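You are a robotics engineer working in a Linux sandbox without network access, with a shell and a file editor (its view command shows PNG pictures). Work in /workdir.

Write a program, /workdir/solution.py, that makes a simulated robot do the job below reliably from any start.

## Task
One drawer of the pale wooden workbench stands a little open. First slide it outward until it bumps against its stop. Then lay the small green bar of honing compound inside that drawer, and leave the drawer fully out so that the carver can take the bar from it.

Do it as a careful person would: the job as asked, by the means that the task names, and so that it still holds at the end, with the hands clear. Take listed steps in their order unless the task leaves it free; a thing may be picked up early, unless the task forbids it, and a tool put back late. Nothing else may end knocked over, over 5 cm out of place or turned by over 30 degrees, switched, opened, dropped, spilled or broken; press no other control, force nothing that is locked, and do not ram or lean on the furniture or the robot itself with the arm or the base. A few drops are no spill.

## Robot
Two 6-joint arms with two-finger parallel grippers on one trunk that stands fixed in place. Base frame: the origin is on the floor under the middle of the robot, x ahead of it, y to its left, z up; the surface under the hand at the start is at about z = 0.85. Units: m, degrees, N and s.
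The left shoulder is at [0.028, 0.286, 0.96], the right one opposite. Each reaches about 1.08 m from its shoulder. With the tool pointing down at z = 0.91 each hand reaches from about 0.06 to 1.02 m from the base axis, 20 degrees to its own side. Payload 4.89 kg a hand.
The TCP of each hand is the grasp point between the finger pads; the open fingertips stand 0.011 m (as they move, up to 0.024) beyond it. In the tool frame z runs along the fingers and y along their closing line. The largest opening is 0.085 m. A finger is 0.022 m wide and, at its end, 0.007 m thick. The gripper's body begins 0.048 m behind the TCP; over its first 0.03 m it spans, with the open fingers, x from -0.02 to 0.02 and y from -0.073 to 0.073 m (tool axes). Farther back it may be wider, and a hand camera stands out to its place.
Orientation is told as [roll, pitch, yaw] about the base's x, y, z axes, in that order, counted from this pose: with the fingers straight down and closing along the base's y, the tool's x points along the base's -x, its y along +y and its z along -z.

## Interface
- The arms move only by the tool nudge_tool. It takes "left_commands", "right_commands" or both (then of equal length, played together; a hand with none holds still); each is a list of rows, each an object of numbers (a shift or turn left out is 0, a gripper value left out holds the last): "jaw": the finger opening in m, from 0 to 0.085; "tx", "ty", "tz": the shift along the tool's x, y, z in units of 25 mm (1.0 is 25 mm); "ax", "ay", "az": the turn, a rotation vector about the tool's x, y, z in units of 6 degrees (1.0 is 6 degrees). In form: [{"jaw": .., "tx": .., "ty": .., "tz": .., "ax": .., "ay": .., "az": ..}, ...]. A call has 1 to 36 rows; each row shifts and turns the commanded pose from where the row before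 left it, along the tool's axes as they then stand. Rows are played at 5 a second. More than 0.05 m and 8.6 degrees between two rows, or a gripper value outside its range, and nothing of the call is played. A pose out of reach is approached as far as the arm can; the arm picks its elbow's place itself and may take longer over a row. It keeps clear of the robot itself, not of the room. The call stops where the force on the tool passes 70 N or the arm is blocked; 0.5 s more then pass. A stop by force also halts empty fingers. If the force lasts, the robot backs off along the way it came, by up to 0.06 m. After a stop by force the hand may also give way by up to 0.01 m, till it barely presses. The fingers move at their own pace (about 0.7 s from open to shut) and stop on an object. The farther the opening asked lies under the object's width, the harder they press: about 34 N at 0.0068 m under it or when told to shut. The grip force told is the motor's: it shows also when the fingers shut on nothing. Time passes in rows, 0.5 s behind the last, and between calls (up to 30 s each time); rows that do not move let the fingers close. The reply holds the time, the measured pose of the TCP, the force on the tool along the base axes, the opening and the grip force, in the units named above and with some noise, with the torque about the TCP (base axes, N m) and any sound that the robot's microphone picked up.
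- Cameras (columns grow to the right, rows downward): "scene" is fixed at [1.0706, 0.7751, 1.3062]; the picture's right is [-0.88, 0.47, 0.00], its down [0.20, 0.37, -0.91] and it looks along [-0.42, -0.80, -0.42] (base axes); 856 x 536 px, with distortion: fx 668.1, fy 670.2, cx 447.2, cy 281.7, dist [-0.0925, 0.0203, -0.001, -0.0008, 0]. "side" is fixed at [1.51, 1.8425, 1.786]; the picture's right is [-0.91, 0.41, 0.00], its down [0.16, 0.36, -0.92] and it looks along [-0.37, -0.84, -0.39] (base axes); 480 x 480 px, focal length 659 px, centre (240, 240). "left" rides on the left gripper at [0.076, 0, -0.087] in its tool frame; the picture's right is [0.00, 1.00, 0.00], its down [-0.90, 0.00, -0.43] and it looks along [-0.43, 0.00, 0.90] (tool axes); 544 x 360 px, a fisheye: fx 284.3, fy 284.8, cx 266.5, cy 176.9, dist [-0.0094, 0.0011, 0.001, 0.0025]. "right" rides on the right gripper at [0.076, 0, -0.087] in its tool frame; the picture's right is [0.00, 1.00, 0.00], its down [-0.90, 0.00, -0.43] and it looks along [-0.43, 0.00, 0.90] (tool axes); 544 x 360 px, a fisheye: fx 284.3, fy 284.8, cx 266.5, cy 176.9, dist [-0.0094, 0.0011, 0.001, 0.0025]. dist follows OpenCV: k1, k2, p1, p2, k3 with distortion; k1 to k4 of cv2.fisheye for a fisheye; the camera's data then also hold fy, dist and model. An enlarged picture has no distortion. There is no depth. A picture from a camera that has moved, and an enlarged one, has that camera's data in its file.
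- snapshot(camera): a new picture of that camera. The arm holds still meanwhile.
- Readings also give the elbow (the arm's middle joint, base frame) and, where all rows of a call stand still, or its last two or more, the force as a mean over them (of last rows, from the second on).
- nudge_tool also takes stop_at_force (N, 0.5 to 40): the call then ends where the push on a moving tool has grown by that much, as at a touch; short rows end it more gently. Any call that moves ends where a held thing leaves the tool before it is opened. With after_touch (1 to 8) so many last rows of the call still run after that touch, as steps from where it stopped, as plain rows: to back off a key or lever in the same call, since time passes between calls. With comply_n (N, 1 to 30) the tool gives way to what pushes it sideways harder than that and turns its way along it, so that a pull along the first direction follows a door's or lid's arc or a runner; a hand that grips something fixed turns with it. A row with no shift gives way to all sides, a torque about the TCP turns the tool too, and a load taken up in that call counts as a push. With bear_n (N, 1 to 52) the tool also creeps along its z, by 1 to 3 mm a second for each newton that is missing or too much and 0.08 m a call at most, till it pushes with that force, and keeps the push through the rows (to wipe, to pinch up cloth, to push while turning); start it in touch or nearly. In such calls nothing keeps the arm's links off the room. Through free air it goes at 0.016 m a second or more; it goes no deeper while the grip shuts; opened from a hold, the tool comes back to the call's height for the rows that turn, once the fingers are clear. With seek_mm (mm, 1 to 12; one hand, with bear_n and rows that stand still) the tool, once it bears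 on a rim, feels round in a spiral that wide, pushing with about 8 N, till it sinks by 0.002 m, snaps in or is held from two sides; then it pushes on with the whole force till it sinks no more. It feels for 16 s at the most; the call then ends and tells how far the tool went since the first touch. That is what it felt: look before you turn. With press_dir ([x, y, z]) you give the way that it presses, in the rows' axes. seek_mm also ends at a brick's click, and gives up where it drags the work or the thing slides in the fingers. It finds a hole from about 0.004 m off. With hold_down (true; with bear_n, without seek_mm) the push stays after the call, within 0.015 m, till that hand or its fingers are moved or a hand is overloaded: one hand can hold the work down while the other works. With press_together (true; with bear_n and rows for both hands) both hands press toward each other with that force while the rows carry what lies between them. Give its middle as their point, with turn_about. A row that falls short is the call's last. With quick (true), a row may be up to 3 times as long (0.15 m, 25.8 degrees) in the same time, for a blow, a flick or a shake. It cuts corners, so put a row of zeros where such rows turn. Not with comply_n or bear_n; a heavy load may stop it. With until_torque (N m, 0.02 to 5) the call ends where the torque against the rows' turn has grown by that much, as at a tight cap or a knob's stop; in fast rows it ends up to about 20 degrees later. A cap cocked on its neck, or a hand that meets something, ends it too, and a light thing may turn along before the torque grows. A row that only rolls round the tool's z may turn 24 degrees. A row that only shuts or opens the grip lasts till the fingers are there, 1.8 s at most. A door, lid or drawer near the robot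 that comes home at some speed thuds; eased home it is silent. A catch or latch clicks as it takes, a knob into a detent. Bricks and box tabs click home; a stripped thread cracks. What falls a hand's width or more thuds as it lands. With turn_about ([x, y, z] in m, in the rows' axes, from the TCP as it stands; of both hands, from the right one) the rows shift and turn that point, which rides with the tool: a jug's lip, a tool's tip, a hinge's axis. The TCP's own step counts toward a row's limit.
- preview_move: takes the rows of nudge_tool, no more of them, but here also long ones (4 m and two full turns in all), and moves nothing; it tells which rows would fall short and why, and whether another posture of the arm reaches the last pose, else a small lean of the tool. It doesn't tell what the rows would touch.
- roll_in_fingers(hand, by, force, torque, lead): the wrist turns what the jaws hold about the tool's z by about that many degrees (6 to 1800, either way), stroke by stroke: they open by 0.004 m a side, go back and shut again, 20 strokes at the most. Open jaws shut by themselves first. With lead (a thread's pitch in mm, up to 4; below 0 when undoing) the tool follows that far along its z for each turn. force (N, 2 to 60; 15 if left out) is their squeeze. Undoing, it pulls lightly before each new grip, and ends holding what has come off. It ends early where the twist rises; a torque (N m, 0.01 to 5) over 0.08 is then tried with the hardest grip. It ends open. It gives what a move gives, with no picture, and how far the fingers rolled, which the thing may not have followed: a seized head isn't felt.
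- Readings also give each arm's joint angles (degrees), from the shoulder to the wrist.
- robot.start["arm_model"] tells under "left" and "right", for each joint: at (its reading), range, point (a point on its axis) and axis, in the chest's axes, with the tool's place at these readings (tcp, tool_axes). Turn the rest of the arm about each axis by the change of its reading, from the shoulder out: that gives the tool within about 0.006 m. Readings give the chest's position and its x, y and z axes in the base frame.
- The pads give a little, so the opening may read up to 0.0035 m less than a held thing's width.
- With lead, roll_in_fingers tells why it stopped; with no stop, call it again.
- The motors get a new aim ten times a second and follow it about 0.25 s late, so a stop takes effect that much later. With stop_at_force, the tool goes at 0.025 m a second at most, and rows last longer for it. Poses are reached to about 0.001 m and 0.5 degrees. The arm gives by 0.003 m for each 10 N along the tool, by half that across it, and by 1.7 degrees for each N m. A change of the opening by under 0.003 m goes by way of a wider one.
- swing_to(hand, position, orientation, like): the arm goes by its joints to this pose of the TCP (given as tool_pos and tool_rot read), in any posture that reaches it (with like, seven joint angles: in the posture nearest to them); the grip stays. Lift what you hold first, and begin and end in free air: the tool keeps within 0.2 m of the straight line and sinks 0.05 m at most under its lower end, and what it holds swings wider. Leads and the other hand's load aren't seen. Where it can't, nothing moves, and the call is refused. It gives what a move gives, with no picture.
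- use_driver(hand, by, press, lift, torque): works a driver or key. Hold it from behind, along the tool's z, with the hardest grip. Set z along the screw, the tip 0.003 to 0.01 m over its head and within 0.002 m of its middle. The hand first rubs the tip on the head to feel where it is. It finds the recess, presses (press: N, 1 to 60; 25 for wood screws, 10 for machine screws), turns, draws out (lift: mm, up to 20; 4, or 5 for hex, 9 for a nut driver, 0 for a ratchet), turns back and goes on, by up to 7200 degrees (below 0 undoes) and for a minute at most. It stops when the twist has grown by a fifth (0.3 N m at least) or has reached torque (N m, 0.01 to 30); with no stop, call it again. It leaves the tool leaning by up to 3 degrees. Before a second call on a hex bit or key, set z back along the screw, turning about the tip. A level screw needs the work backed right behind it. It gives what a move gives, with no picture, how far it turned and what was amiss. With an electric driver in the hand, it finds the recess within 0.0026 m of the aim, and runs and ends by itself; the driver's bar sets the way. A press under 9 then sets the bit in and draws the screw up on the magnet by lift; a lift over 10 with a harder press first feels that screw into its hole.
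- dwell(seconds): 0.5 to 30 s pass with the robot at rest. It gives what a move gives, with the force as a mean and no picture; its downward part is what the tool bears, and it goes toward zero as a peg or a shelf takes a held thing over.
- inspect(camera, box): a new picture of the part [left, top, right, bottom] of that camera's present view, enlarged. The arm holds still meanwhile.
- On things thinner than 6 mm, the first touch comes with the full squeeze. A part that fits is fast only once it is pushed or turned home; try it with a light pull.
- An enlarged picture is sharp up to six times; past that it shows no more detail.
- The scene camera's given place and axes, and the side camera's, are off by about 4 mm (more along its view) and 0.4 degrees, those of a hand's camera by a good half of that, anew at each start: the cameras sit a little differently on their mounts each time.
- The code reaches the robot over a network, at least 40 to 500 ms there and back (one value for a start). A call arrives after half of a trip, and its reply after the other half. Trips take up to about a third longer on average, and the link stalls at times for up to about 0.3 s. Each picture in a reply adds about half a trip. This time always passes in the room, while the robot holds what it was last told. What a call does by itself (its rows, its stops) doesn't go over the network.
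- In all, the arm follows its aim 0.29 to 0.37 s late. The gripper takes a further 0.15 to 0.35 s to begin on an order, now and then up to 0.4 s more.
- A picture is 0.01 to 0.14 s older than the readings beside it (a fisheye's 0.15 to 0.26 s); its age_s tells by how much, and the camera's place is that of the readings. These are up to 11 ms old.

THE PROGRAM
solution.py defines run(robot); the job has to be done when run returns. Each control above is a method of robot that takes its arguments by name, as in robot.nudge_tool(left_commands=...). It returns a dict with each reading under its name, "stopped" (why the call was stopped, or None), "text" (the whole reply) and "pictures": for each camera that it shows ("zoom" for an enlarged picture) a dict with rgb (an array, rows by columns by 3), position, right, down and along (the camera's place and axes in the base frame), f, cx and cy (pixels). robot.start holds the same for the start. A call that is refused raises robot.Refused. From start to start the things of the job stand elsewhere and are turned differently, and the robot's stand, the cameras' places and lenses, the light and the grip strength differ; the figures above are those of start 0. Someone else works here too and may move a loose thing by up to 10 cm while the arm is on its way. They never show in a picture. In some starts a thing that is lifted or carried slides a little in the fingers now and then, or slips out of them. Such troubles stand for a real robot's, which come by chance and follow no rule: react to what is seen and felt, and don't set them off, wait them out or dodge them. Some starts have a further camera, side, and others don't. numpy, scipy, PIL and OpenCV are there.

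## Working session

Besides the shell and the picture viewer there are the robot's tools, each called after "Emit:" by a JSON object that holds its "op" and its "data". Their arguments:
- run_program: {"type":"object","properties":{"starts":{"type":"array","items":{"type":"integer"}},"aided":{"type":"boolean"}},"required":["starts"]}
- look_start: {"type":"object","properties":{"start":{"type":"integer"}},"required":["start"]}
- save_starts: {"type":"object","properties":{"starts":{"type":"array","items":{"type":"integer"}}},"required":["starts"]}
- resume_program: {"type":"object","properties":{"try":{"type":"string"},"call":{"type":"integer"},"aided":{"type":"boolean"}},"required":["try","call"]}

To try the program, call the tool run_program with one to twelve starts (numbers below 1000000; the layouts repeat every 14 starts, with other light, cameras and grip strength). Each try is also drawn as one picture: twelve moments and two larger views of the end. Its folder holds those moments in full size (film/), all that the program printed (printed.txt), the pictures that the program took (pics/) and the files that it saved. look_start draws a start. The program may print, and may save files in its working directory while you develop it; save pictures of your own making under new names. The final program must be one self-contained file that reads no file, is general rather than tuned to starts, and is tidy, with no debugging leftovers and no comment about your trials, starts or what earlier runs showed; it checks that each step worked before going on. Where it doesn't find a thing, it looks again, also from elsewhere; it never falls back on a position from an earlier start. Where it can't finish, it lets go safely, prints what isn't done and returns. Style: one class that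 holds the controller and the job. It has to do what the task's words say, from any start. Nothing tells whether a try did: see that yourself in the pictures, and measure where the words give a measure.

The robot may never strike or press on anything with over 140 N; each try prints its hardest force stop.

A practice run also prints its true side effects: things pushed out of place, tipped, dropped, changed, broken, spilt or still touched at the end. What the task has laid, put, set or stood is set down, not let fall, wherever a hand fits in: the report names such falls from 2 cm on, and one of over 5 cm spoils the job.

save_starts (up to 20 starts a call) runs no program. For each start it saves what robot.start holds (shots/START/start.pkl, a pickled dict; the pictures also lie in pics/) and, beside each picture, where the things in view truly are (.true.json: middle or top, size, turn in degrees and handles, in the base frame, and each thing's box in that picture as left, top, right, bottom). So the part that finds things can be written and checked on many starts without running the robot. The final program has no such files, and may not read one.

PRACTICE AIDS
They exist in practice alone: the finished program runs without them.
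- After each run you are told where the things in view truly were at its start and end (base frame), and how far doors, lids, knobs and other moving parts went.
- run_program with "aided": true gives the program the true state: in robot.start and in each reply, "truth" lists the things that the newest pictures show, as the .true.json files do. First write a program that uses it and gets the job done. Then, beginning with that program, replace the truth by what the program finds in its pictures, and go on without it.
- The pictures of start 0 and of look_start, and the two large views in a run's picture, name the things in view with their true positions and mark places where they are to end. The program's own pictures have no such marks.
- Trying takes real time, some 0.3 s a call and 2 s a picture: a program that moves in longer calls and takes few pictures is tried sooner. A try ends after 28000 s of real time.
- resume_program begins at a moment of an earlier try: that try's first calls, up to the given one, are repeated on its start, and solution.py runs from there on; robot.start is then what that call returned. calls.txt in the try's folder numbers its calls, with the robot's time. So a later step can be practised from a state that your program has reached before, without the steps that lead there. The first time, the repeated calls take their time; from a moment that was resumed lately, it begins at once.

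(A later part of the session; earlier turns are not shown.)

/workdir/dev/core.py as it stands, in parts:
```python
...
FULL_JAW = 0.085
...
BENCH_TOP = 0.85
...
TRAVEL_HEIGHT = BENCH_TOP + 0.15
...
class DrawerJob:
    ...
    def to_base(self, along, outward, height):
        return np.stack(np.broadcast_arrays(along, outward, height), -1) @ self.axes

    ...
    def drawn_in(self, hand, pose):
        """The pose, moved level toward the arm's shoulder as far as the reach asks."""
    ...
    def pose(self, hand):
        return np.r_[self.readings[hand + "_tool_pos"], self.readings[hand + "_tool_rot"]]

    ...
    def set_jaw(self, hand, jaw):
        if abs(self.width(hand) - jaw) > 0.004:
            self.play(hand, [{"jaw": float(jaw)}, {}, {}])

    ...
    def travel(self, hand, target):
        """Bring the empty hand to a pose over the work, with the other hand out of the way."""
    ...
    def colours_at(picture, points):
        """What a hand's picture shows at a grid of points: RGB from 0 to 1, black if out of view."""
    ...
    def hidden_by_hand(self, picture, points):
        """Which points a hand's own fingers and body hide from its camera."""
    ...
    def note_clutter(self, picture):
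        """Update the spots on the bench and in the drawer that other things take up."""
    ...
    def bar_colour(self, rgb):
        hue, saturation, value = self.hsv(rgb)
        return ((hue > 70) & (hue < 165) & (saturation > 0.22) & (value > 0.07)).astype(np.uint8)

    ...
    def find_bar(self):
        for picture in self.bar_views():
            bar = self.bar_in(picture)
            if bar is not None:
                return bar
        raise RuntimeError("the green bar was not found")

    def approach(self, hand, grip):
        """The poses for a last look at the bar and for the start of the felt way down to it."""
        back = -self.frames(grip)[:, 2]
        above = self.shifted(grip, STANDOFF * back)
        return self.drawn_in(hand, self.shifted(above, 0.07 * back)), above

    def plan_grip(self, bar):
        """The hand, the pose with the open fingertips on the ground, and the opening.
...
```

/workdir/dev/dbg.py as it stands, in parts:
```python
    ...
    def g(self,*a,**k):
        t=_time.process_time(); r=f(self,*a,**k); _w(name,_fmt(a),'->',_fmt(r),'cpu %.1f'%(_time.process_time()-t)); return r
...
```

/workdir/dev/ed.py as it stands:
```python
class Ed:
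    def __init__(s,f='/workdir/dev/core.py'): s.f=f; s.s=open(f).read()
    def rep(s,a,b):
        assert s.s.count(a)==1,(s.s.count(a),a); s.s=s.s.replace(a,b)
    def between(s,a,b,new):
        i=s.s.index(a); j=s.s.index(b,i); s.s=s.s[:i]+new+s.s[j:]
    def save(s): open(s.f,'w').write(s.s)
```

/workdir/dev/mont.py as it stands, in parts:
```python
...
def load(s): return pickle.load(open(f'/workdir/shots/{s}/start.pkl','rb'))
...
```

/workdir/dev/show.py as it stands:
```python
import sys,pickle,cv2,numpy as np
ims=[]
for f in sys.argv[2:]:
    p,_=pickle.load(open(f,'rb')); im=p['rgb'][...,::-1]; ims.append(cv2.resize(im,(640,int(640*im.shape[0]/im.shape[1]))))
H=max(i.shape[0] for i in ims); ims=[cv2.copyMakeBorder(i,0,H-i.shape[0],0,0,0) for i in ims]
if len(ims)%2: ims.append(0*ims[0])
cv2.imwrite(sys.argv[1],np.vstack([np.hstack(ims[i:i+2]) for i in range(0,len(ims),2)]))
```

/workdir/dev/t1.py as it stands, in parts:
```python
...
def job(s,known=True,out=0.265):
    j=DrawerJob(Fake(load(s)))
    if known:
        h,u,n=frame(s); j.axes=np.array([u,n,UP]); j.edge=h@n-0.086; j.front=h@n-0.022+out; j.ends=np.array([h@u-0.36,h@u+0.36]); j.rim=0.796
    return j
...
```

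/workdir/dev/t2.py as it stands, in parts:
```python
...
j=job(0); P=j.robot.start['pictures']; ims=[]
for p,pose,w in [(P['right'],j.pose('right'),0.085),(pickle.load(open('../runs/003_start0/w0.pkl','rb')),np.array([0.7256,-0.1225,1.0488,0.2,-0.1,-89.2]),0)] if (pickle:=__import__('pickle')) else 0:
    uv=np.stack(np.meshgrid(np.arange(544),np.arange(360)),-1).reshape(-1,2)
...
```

```bash
cd /workdir; for s in 30 39; do echo == $s; awk '/plan_grip/{f=1} f' runs/014_start$s/log.txt | grep -v "^bar_in" | sed 's/{foot/{/; s/cpu.*//; s/{.stop_at_force.: /{/' | cut -c1-150 | head -48; done; python dev/show.py dev/a.png $(ls runs/014_start30/s*_right.pkl | tail -5 | head -4) $(ls runs/014_start39/s*_right.pkl | tail -9 | head -4); python -c "
import cv2; a=cv2.imread('dev/a.png'); cv2.imwrite('dev/a.png',cv2.resize(a,None,fx=.75,fy=.75,interpolation=cv2.INTER_AREA))"; ls runs/014_start3[09]/s*pkl | sed 's/.*start//' | xargs
```

```text
== 30
plan_grip ({:[1.0237, -0.4275, 0.85], heading:156.7848, misfit:0.0059}) -> (right, [1.0213, -0.4265, 0.8699, 0.0, -15.0, -23.2152], 0.0640) 
  t 77.7 left 27  [0.4162, 0.506, 1.0005, -0.1, -0.2, 34.9] w 0.0 F [0.3, 0.5, 1.0]  
  t 83.5 right 24  [0.9951, -0.4154, 0.9757, 0.2, -14.9, -23.0] w 0.0852 F [0.3, 1.1, -0.3]  
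snap 11 right
clutter 70 [0.0709, -0.5398, 0.85] [0.2609, -0.4998, 0.85]
clutter 6 [-0.0307, 0.0999, 0.6907] [0.0293, 0.1099, 0.6907]
plan_grip ({:[1.0215, -0.3922, 0.85], heading:193.8960, misfit:0.0019}) -> (right, [1.019, -0.3928, 0.8699, 0.0, -15.0, 13.896], 0.0640) 
  t 86.8 right 8  [0.9912, -0.3994, 0.9767, -0.4, -15.0, 13.6] w 0.0852 F [-0.7, -0.4, 1.2]  
snap 12 right
clutter 66 [0.0709, -0.5398, 0.85] [0.3217, -0.4828, 0.85]
clutter 6 [-0.0307, 0.0999, 0.6907] [0.0293, 0.1099, 0.6907]
plan_grip ({:[1.0234, -0.391, 0.85], heading:14.0713, misfit:0.0021}) -> (right, [1.0208, -0.3916, 0.8699, 0.0, -15.0, 14.0713], 0.0640) 
  t 89.6 right 3  [0.9913, -0.3995, 0.9765, -0.4, -15.0, 13.6] w 0.0644 F [-0.6, -0.2, 0.1]  
  t 91.9 right 7  [1.0109, -0.3942, 0.9079, 0.1, -15.0, 14.0] w 0.0644 F [-0.8, 0.9, 0.9]  
snap 13 right
  t 96.4 right 18 {3.0} [1.0205, -0.3915, 0.8701, 0.0, -15.0, 14.0] w 0.0638 F [-0.2, 0.3, 0.5] TOUCH 
  t 98.0 right 3  [1.0185, -0.3917, 0.878, 0.1, -15.0, 14.0] w 0.0647 F [0.0, -0.2, 0.1]  
  t 100.3 right 3  [1.0185, -0.3913, 0.8781, 0.1, -15.0, 14.1] w 0.03 F [-0.1, -0.1, -0.2]  
  t 102.3 right 5  [1.0122, -0.3935, 0.9025, 0.1, -15.0, 14.0] w 0.03 F [-0.3, -0.6, -0.9]  
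  t 105.5 right 11  [0.9788, -0.4832, 0.9322, 0.1, -14.9, -38.0] w 0.03 F [-0.4, 0.3, -2.2]  
  t 109.2 right 14 {4.0} [0.9784, -0.4829, 0.8929, 0.1, -14.9, -38.0] w 0.03 F [-0.3, -0.5, -1.2]  
  t 111.4 right 3  [0.9784, -0.4828, 0.8929, 0.1, -14.9, -38.0] w 0.0602 F [-0.3, -0.5, -0.5]  
  t 113.2 right 4  [0.9773, -0.4824, 0.9234, 0.1, -14.9, -38.0] w 0.0602 F [-0.5, 0.0, 0.0]  
  t 115.0 right 4  [0.9775, -0.4828, 0.998, 0.1, -14.9, -38.0] w 0.0602 F [-0.4, 0.2, -0.2]  
  t 120.7 right 24  [0.4007, -0.2841, 1.0009, -0.3, -0.1, -0.4] w 0.0602 F [-0.3, 0.7, 0.3]  
plan_grip ({:[1.0171, -0.3932, 0.8746], heading:14.0000, misfit:0.0000}) -> (right, [1.0145, -0.3938, 0.8945, 0.0, -15.0, 14.0], 0.0640) 
  t 126.6 right 24  [0.9871, -0.398, 1.0002, 0.1, -15.1, 14.0] w 0.0602 F [-0.2, 0.4, -0.1]  
  t 128.8 right 3  [0.9871, -0.3978, 1.0003, 0.1, -15.1, 14.0] w 0.085 F [-0.7, -0.6, 0.3]  
snap 14 right
clutter 33 [0.1579, -0.5827, 0.85] [0.2679, -0.5627, 0.85]
clutter 6 [-0.0307, 0.0999, 0.6907] [0.0293, 0.1099, 0.6907]
plan_grip ({:[0.9829, -0.4848, 0.85], heading:-37.8238, misfit:0.0020}) -> (right, [0.9802, -0.4827, 0.8703, 0.0, -20.0, -37.8238], 0.0640) 
  t 132.7 right 12  [0.9511, -0.4599, 0.9742, 0.1, -19.8, -37.5] w 0.085 F [-0.2, 0.1, 0.2]  
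snap 15 right
clutter 63 [0.0149, -0.5827, 0.85] [0.2679, -0.5497, 0.85]
clutter 6 [-0.0307, 0.0999, 0.6907] [0.0293, 0.1099, 0.6907]
plan_grip ({:[0.9811, -0.486, 0.85], heading:-38.1079, misfit:0.0018}) -> (right, [0.9784, -0.4838, 0.8703, 0.0, -20.0, -38.1079], 0.0640) 
  t 135.3 right 3  [0.9511, -0.4597, 0.9743, 0.1, -19.8, -37.5] w 0.064 F [-0.9, -0.2, 0.0]  
  t 137.7 right 7  [0.9675, -0.4762, 0.9079, -0.2, -20.1, -38.4] w 0.064 F [-0.6, 0.7, -0.2]  
snap 16 right
  t 142.0 right 18 {3.0} [0.9788, -0.484, 0.8705, 0.0, -20.0, -37.9] w 0.064 F [0.5, -0.7, 1.1] TOUCH 
  t 143.6 right 3  [0.9762, -0.4823, 0.8786, 0.0, -20.0, -37.9] w 0.064 F [-0.9, -0.7, -1.1]  
  t 145.9 right 3  [0.9763, -0.4823, 0.8789, 0.0, -20.0, -37.9] w 0.0299 F [-0.9, 0.4, 0.5]  
  t 147.9 right 5  [0.9693, -0.4774, 0.9024, 0.0, -20.0, -37.9] w 0.0299 F [0.5, 0.7, -0.4]  
plan_carry (True) -> ([0.9693, -0.4774, 0.9137, 0.0, -20.0, -37.9], [0.615, -0.1495, 0.9137, 0.0, -20.0, 0.2568], [0.6143, 0.0055, 0.9137, 0.0, -20.0,
  t 149.3 right 2  [0.9695, -0.4768, 0.914, 0.0, -20.0, -37.9] w 0.0299 F [-0.7, -0.8, -0.5]  
  t 155.5 right 26  [0.6148, -0.1486, 0.9138, 0.0, -19.9, -0.1] w 0.0299 F [-1.2, -0.8, -0.8]  
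snap 17 right
== 39
plan_grip ({:[1.0219, -0.3721, 0.85], heading:138.5684, misfit:0.0034}) -> (right, [1.0193, -0.3698, 0.8703, 0.0, -20.0, -41.4316], 0.0640) 
  t 78.6 left 27  [0.4154, 0.5048, 0.9986, 0.1, 0.1, 34.8] w 0.0 F [0.1, -0.3, 0.4]  
  t 84.4 right 24  [0.9906, -0.3463, 0.9737, 0.1, -19.8, -41.6] w 0.0852 F [0.4, -0.5, -0.3]  
snap 8 right
clutter 14 [-0.04, 0.099, 0.6906] [0.02, 0.109, 0.6906]
plan_grip ({:[1.0331, -0.3894, 0.85], heading:142.1087, misfit:0.0016}) -> (right, [1.0297, -0.3868, 0.8706, 0.0, -25.0, -37.8913], 0.0640) 
  t 87.2 right 3  [0.9907, -0.3461, 0.9736, 0.1, -19.8, -41.6] w 0.0643 F [0.5, 0.4, -0.1]  
  t 89.6 right 7  [1.0174, -0.3764, 0.9074, -0.2, -24.9, -37.8] w 0.0643 F [-0.2, -0.4, -0.9]  
snap 9 right
  t 94.3 right 18 {3.0} [1.0303, -0.3866, 0.871, 0.1, -25.3, -38.0] w 0.0643 F [0.1, 0.1, 0.7] TOUCH 
  t 95.9 right 3  [1.0267, -0.384, 0.8786, 0.2, -25.3, -38.0] w 0.0643 F [-0.1, -0.5, 0.5]  
  t 98.2 right 3  [1.0267, -0.384, 0.8785, 0.2, -25.3, -38.0] w 0.0299 F [0.7, 1.0, -0.1]  
  t 100.2 right 5  [1.0184, -0.3776, 0.901, 0.2, -25.3, -38.0] w 0.0299 F [-0.8, -0.2, -1.8]  
  t 103.0 right 9  [1.0181, -0.4829, 0.9316, -0.1, -25.2, 2.8] w 0.0299 F [-0.3, 0.3, -0.7]  
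  t 106.8 right 14 {4.0} [1.0172, -0.4824, 0.8909, -0.1, -25.2, 2.8] w 0.0299 F [-0.3, -0.5, -0.7]  
  t 109.0 right 3  [1.0166, -0.4825, 0.8906, 0.3, -25.5, 2.6] w 0.0601 F [0.6, 0.0, -0.9]  
  t 110.8 right 4  [1.0167, -0.4828, 0.9204, 0.3, -25.5, 2.6] w 0.0606 F [0.5, -0.6, 0.9]  
  t 112.6 right 4  [1.0181, -0.4831, 0.9999, 0.3, -25.4, 2.6] w 0.0599 F [0.3, 0.3, 0.0]  
  t 118.8 right 26  [0.3992, -0.2857, 0.9992, -0.3, -0.3, 0.2] w 0.0603 F [0.2, 0.0, 1.0]  
plan_grip ({:[1.0248, -0.383, 0.8728], heading:-38.0000, misfit:0.0000}) -> (right, [1.0221, -0.3809, 0.8931, 0.0, -20.0, -38.0], 0.0640) 
  t 124.7 right 24  [0.9926, -0.3594, 0.9935, 0.0, -19.7, -38.3] w 0.0603 F [-0.8, -0.2, -0.1]  
  t 127.1 right 3  [0.9925, -0.3595, 0.9934, 0.1, -19.7, -38.3] w 0.0852 F [0.0, -0.3, -0.3]  
snap 10 right
clutter 14 [-0.04, 0.099, 0.6906] [0.02, 0.109, 0.6906]
plan_grip ({:[1.0242, -0.4843, 0.85], heading:1.5744, misfit:0.0018}) -> (right, [1.02, -0.4836, 0.8736, -5.0, -25.0, 1.5744], 0.0640) 
  t 131.1 right 11  [0.9733, -0.4759, 0.973, -4.9, -24.9, 1.6] w 0.0852 F [0.4, -0.6, 0.3]  
snap 11 right
clutter 56 [0.1894, -0.5034, 0.85] [0.3194, -0.4634, 0.85]
clutter 14 [-0.04, 0.099, 0.6906] [0.02, 0.109, 0.6906]
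plan_grip ({:[1.0264, -0.4829, 0.85], heading:182.8467, misfit:0.0015}) -> (right, [1.0217, -0.4795, 0.8706, -5.0, -35.0, -27.1533], 0.0780) 
  t 137.5 right 9  [0.9702, -0.4416, 0.9599, -5.0, -35.1, -27.2] w 0.0852 F [0.1, 0.5, 0.9]  
snap 12 right
clutter 33 [0.2394, -0.5034, 0.85] [0.3194, -0.4634, 0.85]
clutter 14 [-0.04, 0.099, 0.6906] [0.02, 0.109, 0.6906]
plan_grip ({:[1.0261, -0.4845, 0.85], heading:181.4627, misfit:0.0014}) -> (right, [1.0081, -0.4825, 0.8719, -5.0, -40.0, -13.5373], 0.0710) 
  t 141.3 right 3  [0.9702, -0.4417, 0.9598, -5.1, -35.1, -27.2] w 0.0712 F [-0.5, -0.7, -0.3]  
  t 143.7 right 7  [0.9841, -0.4734, 0.9028, -4.9, -39.7, -13.4] w 0.0712 F [-0.4, 0.2, -0.1]  
snap 13 right
  t 146.9 right 18 {3.0} [0.9946, -0.4776, 0.8902, -5.0, -40.0, -13.5] w 0.0712 F [-0.5, -0.4, 0.9] TOUCH 
  t 148.5 right 3  [0.9841, -0.4724, 0.9018, -5.0, -40.0, -13.5] w 0.0712 F [-0.4, -0.2, -0.2]  
STEP attempt False
  t 152.3 right 5  [0.9832, -0.4727, 0.9998, -5.0, -40.0, -13.5] w 0.0712 F [0.1, 0.1, 0.1]  
STEP recover True
snap 14 scene
plan_grip ({:[1.0133, -0.4656, 0.85], heading:-1.6206, misfit:0.0035}) -> (right, [1.0078, -0.464, 0.8692, 0.0, -35.0, -16.6206], 0.0710) 
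  t 155.1 right 4  [0.9471, -0.4461, 0.9591, -0.2, -35.3, -16.5] w 0.0712 F [-0.8, -0.1, 0.3]  
  t 157.1 right 3  [0.9472, -0.4456, 0.9591, -0.2, -35.2, -16.5] w 0.0854 F [0.4, 0.3, 0.2]  
snap 15 right
30/s01_left.pkl 30/s02_right.pkl 30/s03_right.pkl 30/s04_right.pkl 30/s05_right.pkl 30/s06_left.pkl 30/s07_scene.pkl 30/s08_left.pkl 30/s09_right.pkl 30/s10_side.pkl 30/s11_right.pkl 30/s12_right.pkl 30/s13_right.pkl 30/s14_right.pkl 30/s15_right.pkl 30/s16_right.pkl 30/s17_right.pkl 30/s18_left.pkl 39/s01_left.pkl 39/s02_right.pkl 39/s03_right.pkl 39/s04_right.pkl 39/s05_right.pkl 39/s06_left.pkl 39/s07_scene.pkl 39/s08_right.pkl 39/s09_right.pkl 39/s10_right.pkl 39/s11_right.pkl 39/s12_right.pkl 39/s13_right.pkl 39/s14_scene.pkl 39/s15_right.pkl 39/s16_right.pkl 39/s17_right.pkl 39/s18_scene.pkl 39/s19_right.pkl 39/s20_right.pkl 39/s21_right.pkl 39/s22_left.pkl
```

View /workdir/dev/a.png

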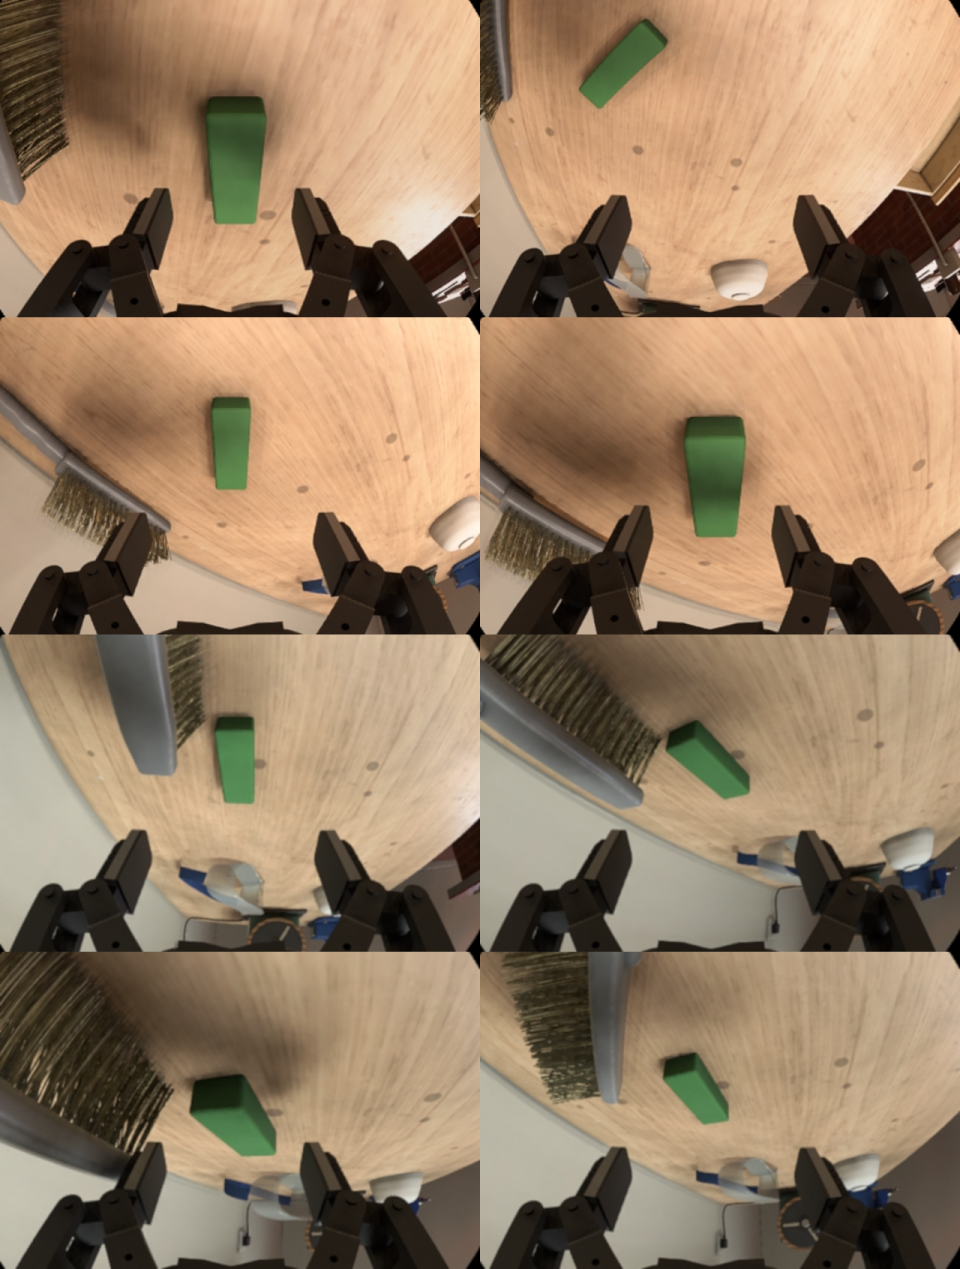

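```bash
cd /workdir/dev; cat > cl.py <<'EOF'
import sys,pickle; sys.path.insert(0,'.')
from t1 import *
def vis(f):
    p,st=pickle.load(open(f,'rb')); j=job(0)
    for k,v in st.items(): setattr(j,k,v)
    j.clutter=np.zeros((0,3)); j.note_clutter(p)
    a,o=np.meshgrid(np.arange(-0.36,0.7,0.0025)+np.mean(j.ends),np.arange(-0.62,0.33,0.0025)+j.edge)
    im=(255*j.colours_at(p,j.to_base(a,o,np.where(o<j.edge,0.85,j.drawer_floor)))).astype(np.uint8)[...,::-1].copy()
    for c in j.clutter: cv2.circle(im,(int((c[0]-a[0,0])/0.0025),int((c[1]-o[0,0])/0.0025)),1,(255,0,255),-1)
    cv2.putText(im,f.split('start')[1],(3,14),0,.45,(255,255,255)); return im
ims=[vis('../runs/'+f+'.pkl') for f in sys.argv[1:]]
while len(ims)%3: ims.append(0*ims[0])
cv2.imwrite('a.png',np.vstack([np.hstack(ims[i:i+3]) for i in range(0,len(ims),3)]))
EOF
grep -B3 "STEP attempt False" ../runs/014_start{29,33}/log.txt | cut -c1-130 | grep -v " t "
python cl.py 014_start39/s08_right 014_start39/s11_right 014_start39/s12_right 014_start30/s12_right 014_start29/$(grep -B4 "STEP attempt False" ../runs/014_start29/log.txt | grep snap | awk '{printf "s%02d_%s",$2,$3}') 014_start33/$(grep -B4 "STEP attempt False" ../runs/014_start33/log.txt | grep snap | awk '{printf "s%02d_%s",$2,$3}')
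```

```text
../runs/014_start29/log.txt-snap 12 right
../runs/014_start29/log.txt-clutter 79 [0.0104, -0.5235, 0.85] [0.1904, -0.4835, 0.85]
../runs/014_start29/log.txt-clutter 27 [-0.0275, 0.1066, 0.691] [0.0425, 0.1566, 0.691]
../runs/014_start29/log.txt:STEP attempt False
--
../runs/014_start33/log.txt-snap 12 right
../runs/014_start33/log.txt-clutter 82 [0.0979, -0.5409, 0.85] [0.5611, -0.1321, 0.85]
../runs/014_start33/log.txt-clutter 30 [-0.0189, 0.0996, 0.6905] [0.0611, 0.1496, 0.6905]
../runs/014_start33/log.txt:STEP attempt False
```

View /workdir/dev/a.png

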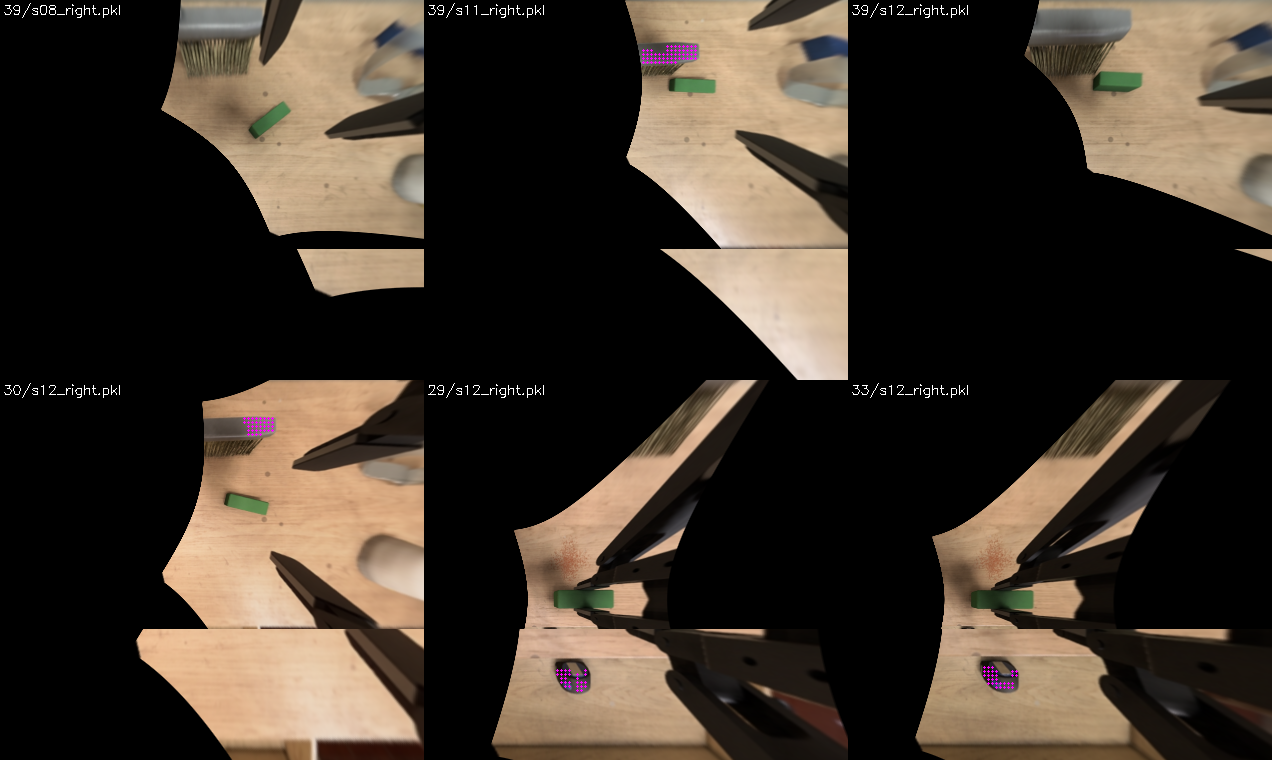

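```bash
cd /workdir/dev; cat > cl2.py <<'EOF'
import sys,pickle,glob; sys.path.insert(0,'.')
from t1 import *
j=job(0); B=[];W=[];D=[];G=[]
for f in sorted(glob.glob('../runs/0[01][0-9]_*/s*_[lr]*.pkl')):
    if '014_start3' in f or int(f.split('/')[2][:3])<9: continue
    p,st=pickle.load(open(f,'rb'))
    if st['edge'] is None or st['front']-st['edge']<0.3 or p['jaw']<0.08: continue
    for k,v in st.items(): setattr(j,k,v)
    a,o=np.meshgrid(np.arange(-0.34,0.42,0.005),np.arange(-0.6,-0.015,0.005)); g=j.to_base(a+np.mean(j.ends),o+j.edge,0.85)
    rgb=j.colours_at(p,g); seen=rgb.any(-1)&~j.hidden_by_hand(p,g)&(np.linalg.norm((g-p['position'])[...,:2],axis=-1)<2*(p['position'][2]-.85))
    seen&=cv2.dilate(j.bar_colour(rgb),np.ones((3,3),np.uint8))==0; seen=cv2.erode(seen.astype(np.uint8),np.ones((3,3),np.uint8))>0
    if seen.sum()<200: continue
    L=np.log(cv2.blur(rgb,(3,3))+0.01); L=L-np.median(L[seen],0); F=np.stack([L[...,1],L[...,1]-L[...,0],L[...,2]-L[...,0]],-1)
    br=seen&(a>0.15)&(a<0.24)&(o<-0.455)&(o>-0.48); w=seen&(o>-0.41)
    if br.sum()>10: B.append(np.percentile(F[br],[10,50,90],axis=0))
    if w.sum()>100: W.append(np.percentile(F[w],[0.2,50,99.8],axis=0))
    for k in (0.1,0.2): 
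        sc=F[...,1]-k*F[...,0]
        if br.sum()>10 and w.sum()>100: G.append((k,np.percentile(sc[br],20),np.percentile(sc[w],99.8)))
np.set_printoptions(precision=2,suppress=True,linewidth=200)
for n,v in(('bristle',B),('wood',W)):
    v=np.array(v); print(n,len(v)); 
    for i,t in enumerate(('G','G-R','B-R')): print('  ',t,'low',np.percentile(v[:,0,i],[0,10,50,100]),'med',np.percentile(v[:,1,i],[0,50,100]),'high',np.percentile(v[:,2,i],[0,50,90,100]))
G=np.array(G)
for k in (0.1,0.2): g=G[G[:,0]==k]; print(k,'bristle p20',np.percentile(g[:,1],[0,10,50]),'wood max',np.percentile(g[:,2],[50,90,100]))
EOF
python cl2.py
```

```text
bristle 70
   G low [-1.35 -1.06 -0.76 -0.44] med [-1.2  -0.68 -0.36] high [-1.   -0.57 -0.35 -0.25]
   G-R low [-0.04  0.    0.04  0.08] med [-0.    0.06  0.13] high [0.01 0.07 0.09 0.14]
   B-R low [-0.26 -0.14 -0.08  0.17] med [-0.14 -0.05  0.3 ] high [-0.11 -0.02  0.09  0.33]
wood 155
   G low [-0.78 -0.67 -0.52 -0.17] med [-0.03  0.01  0.17] high [0.08 0.18 0.26 0.37]
   G-R low [-0.24 -0.19 -0.08 -0.01] med [-0.01  0.    0.09] high [0.02 0.04 0.08 0.24]
   B-R low [-0.36 -0.29 -0.14 -0.04] med [-0.03  0.    0.09] high [0.05 0.11 0.17 0.31]
0.1 bristle p20 [0.07 0.1  0.12] wood max [0.04 0.11 0.21]
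0.2 bristle p20 [0.1  0.15 0.18] wood max [0.05 0.11 0.19]
```

```bash
cd /workdir/dev; cat > e5.py <<'EOF'
from ed import Ed
e=Ed()
e.rep("offsets) < 1.5 * (height - level)","offsets) < 2 * (height - level)")
e.rep("offsets = np.arange(-0.4, 0.4, cell)","offsets = np.arange(-0.45, 0.45, cell)")
e.between('''            red, green, blue = np.moveaxis(np.log(rgb + 0.01), -1, 0)''','''            other = cv2.morphologyEx(other''','''            tone = np.log(cv2.blur(rgb, (3, 3)) + 0.01)
            red, green, blue = np.moveaxis(tone - np.median(tone[seen], 0), -1, 0)
            dark, cold, olive = green < -1.0, blue - red > 0.28, 0.8 * green - red > 0.11
            other = (seen & (dark | cold | olive)).astype(np.uint8)
''')
e.rep("((0.02, 150), (0.01, 500), (0.002, 3000))","((0.025, 300), (0.015, 1000), (0.005, 3000))")
e.between('''        bar = self.find_bar()
        hand, grip, jaw = self.plan_grip(bar)
        for _ in range(6):''','''            self.set_jaw(hand, FULL_JAW)''','''        self.clutter = self.clutter[self.clutter[:, 2] < BENCH_TOP - 0.02]
        bar = self.find_bar()
        hand, grip, jaw = self.plan_grip(bar)
        view = self.drawn_in(hand, np.r_[grip[:2], TRAVEL_HEIGHT, 0.0, 0.0, grip[5]])
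        for _ in range(6):
            self.travel(hand, view)
''')
e.rep('''            change = np.abs(self.approach(hand, grip)[0] - self.pose(hand))
''','''            view = self.approach(hand, grip)[0]
            change = np.abs(view - self.pose(hand))
''')
e.rep('''        """Bring an open hand over the bar as its own camera sees it; return the grip and the bar."""''','''        """Bring an open hand over the bar as its own camera sees it; return the grip and the bar.

        The first look is with an upright hand, to take in what a leaning one would have behind it.
        """''')
e.save()
EOF
python e5.py; cat > cl3.py <<'EOF'
import sys,pickle,glob; sys.path.insert(0,'.')
from t1 import *
j=job(0); n=0
for f in sorted(glob.glob('../runs/0[01][0-9]_*/s*_[lr]*.pkl')):
    if int(f.split('/')[2][:3])<9: continue
    p,st=pickle.load(open(f,'rb'))
    if st['edge'] is None or st['front']-st['edge']<0.3 or p['jaw']==0.064 or 0.062<p['jaw']<0.08: continue
    for k,v in st.items(): setattr(j,k,v)
    j.clutter=np.zeros((0,3)); j.note_clutter(p); c=j.clutter-[np.mean(j.ends),j.edge,0]; n+=1
    b=c[(c[:,2]>.8)&(c[:,1]>-.42)&(c[:,0]<.41)]; d=c[(c[:,2]<.8)&((np.abs(c[:,0])>.085)|(c[:,1]>.2))]
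    if len(b)+len(d): print(f[8:-4],round(p['jaw'],2),'bench',len(b),b.mean(0)[:2].round(2) if len(b) else '','drawer',len(d),d.mean(0)[:2].round(2) if len(d) else '')
print(n)
EOF
python cl3.py > cl3.txt; wc -l cl3.txt; tail -25 cl3.txt
```

```text
31 cl3.txt
011_start0/s07_right 0.09 bench 0  drawer 2 [-0.19  0.22]
011_start2/s11_right 0.09 bench 0  drawer 2 [0.17 0.25]
011_start5/s11_right 0.09 bench 34 [ 0.19 -0.18] drawer 0 
011_start5/s14_right 0.09 bench 334 [ 0.27 -0.17] drawer 0 
012_start16/s08_right 0.09 bench 27 [ 0.29 -0.07] drawer 0 
012_start16/s11_right 0.08 bench 46 [ 0.06 -0.13] drawer 0 
012_start16/s13_right 0.03 bench 4 [-0.22 -0.11] drawer 0 
012_start18/s07_right 0.09 bench 0  drawer 4 [-0.29  0.24]
012_start18/s10_right 0.09 bench 0  drawer 1 [-0.24  0.24]
012_start18/s13_right 0.09 bench 0  drawer 4 [-0.3   0.25]
012_start21/s09_right 0.03 bench 39 [ 0.07 -0.2 ] drawer 0 
013_start0/s07_right 0.09 bench 0  drawer 2 [-0.19  0.22]
013_start13/s12_right 0.03 bench 14 [ 0.05 -0.18] drawer 0 
013_start6/s11_right 0.03 bench 12 [-0.23 -0.11] drawer 0 
013_start6/s15_right 0.03 bench 0  drawer 9 [-0.22  0.12]
013_start7/s20_right 0.03 bench 21 [ 0.07 -0.21] drawer 0 
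014_start30/s17_right 0.03 bench 0  drawer 9 [0.09 0.14]
014_start32/s08_right 0.09 bench 0  drawer 2 [-0.27  0.2 ]
014_start33/s12_right 0.03 bench 4 [-0.08 -0.13] drawer 0 
014_start35/s12_right 0.03 bench 10 [ 0.1  -0.24] drawer 0 
014_start39/s15_right 0.09 bench 2 [ 0.17 -0.42] drawer 0 
014_start39/s17_right 0.03 bench 21 [ 0.08 -0.35] drawer 0 
014_start39/s19_right 0.09 bench 24 [ 0.08 -0.35] drawer 0 
014_start41/s13_right 0.03 bench 14 [ 0.06 -0.17] drawer 0 
410
```

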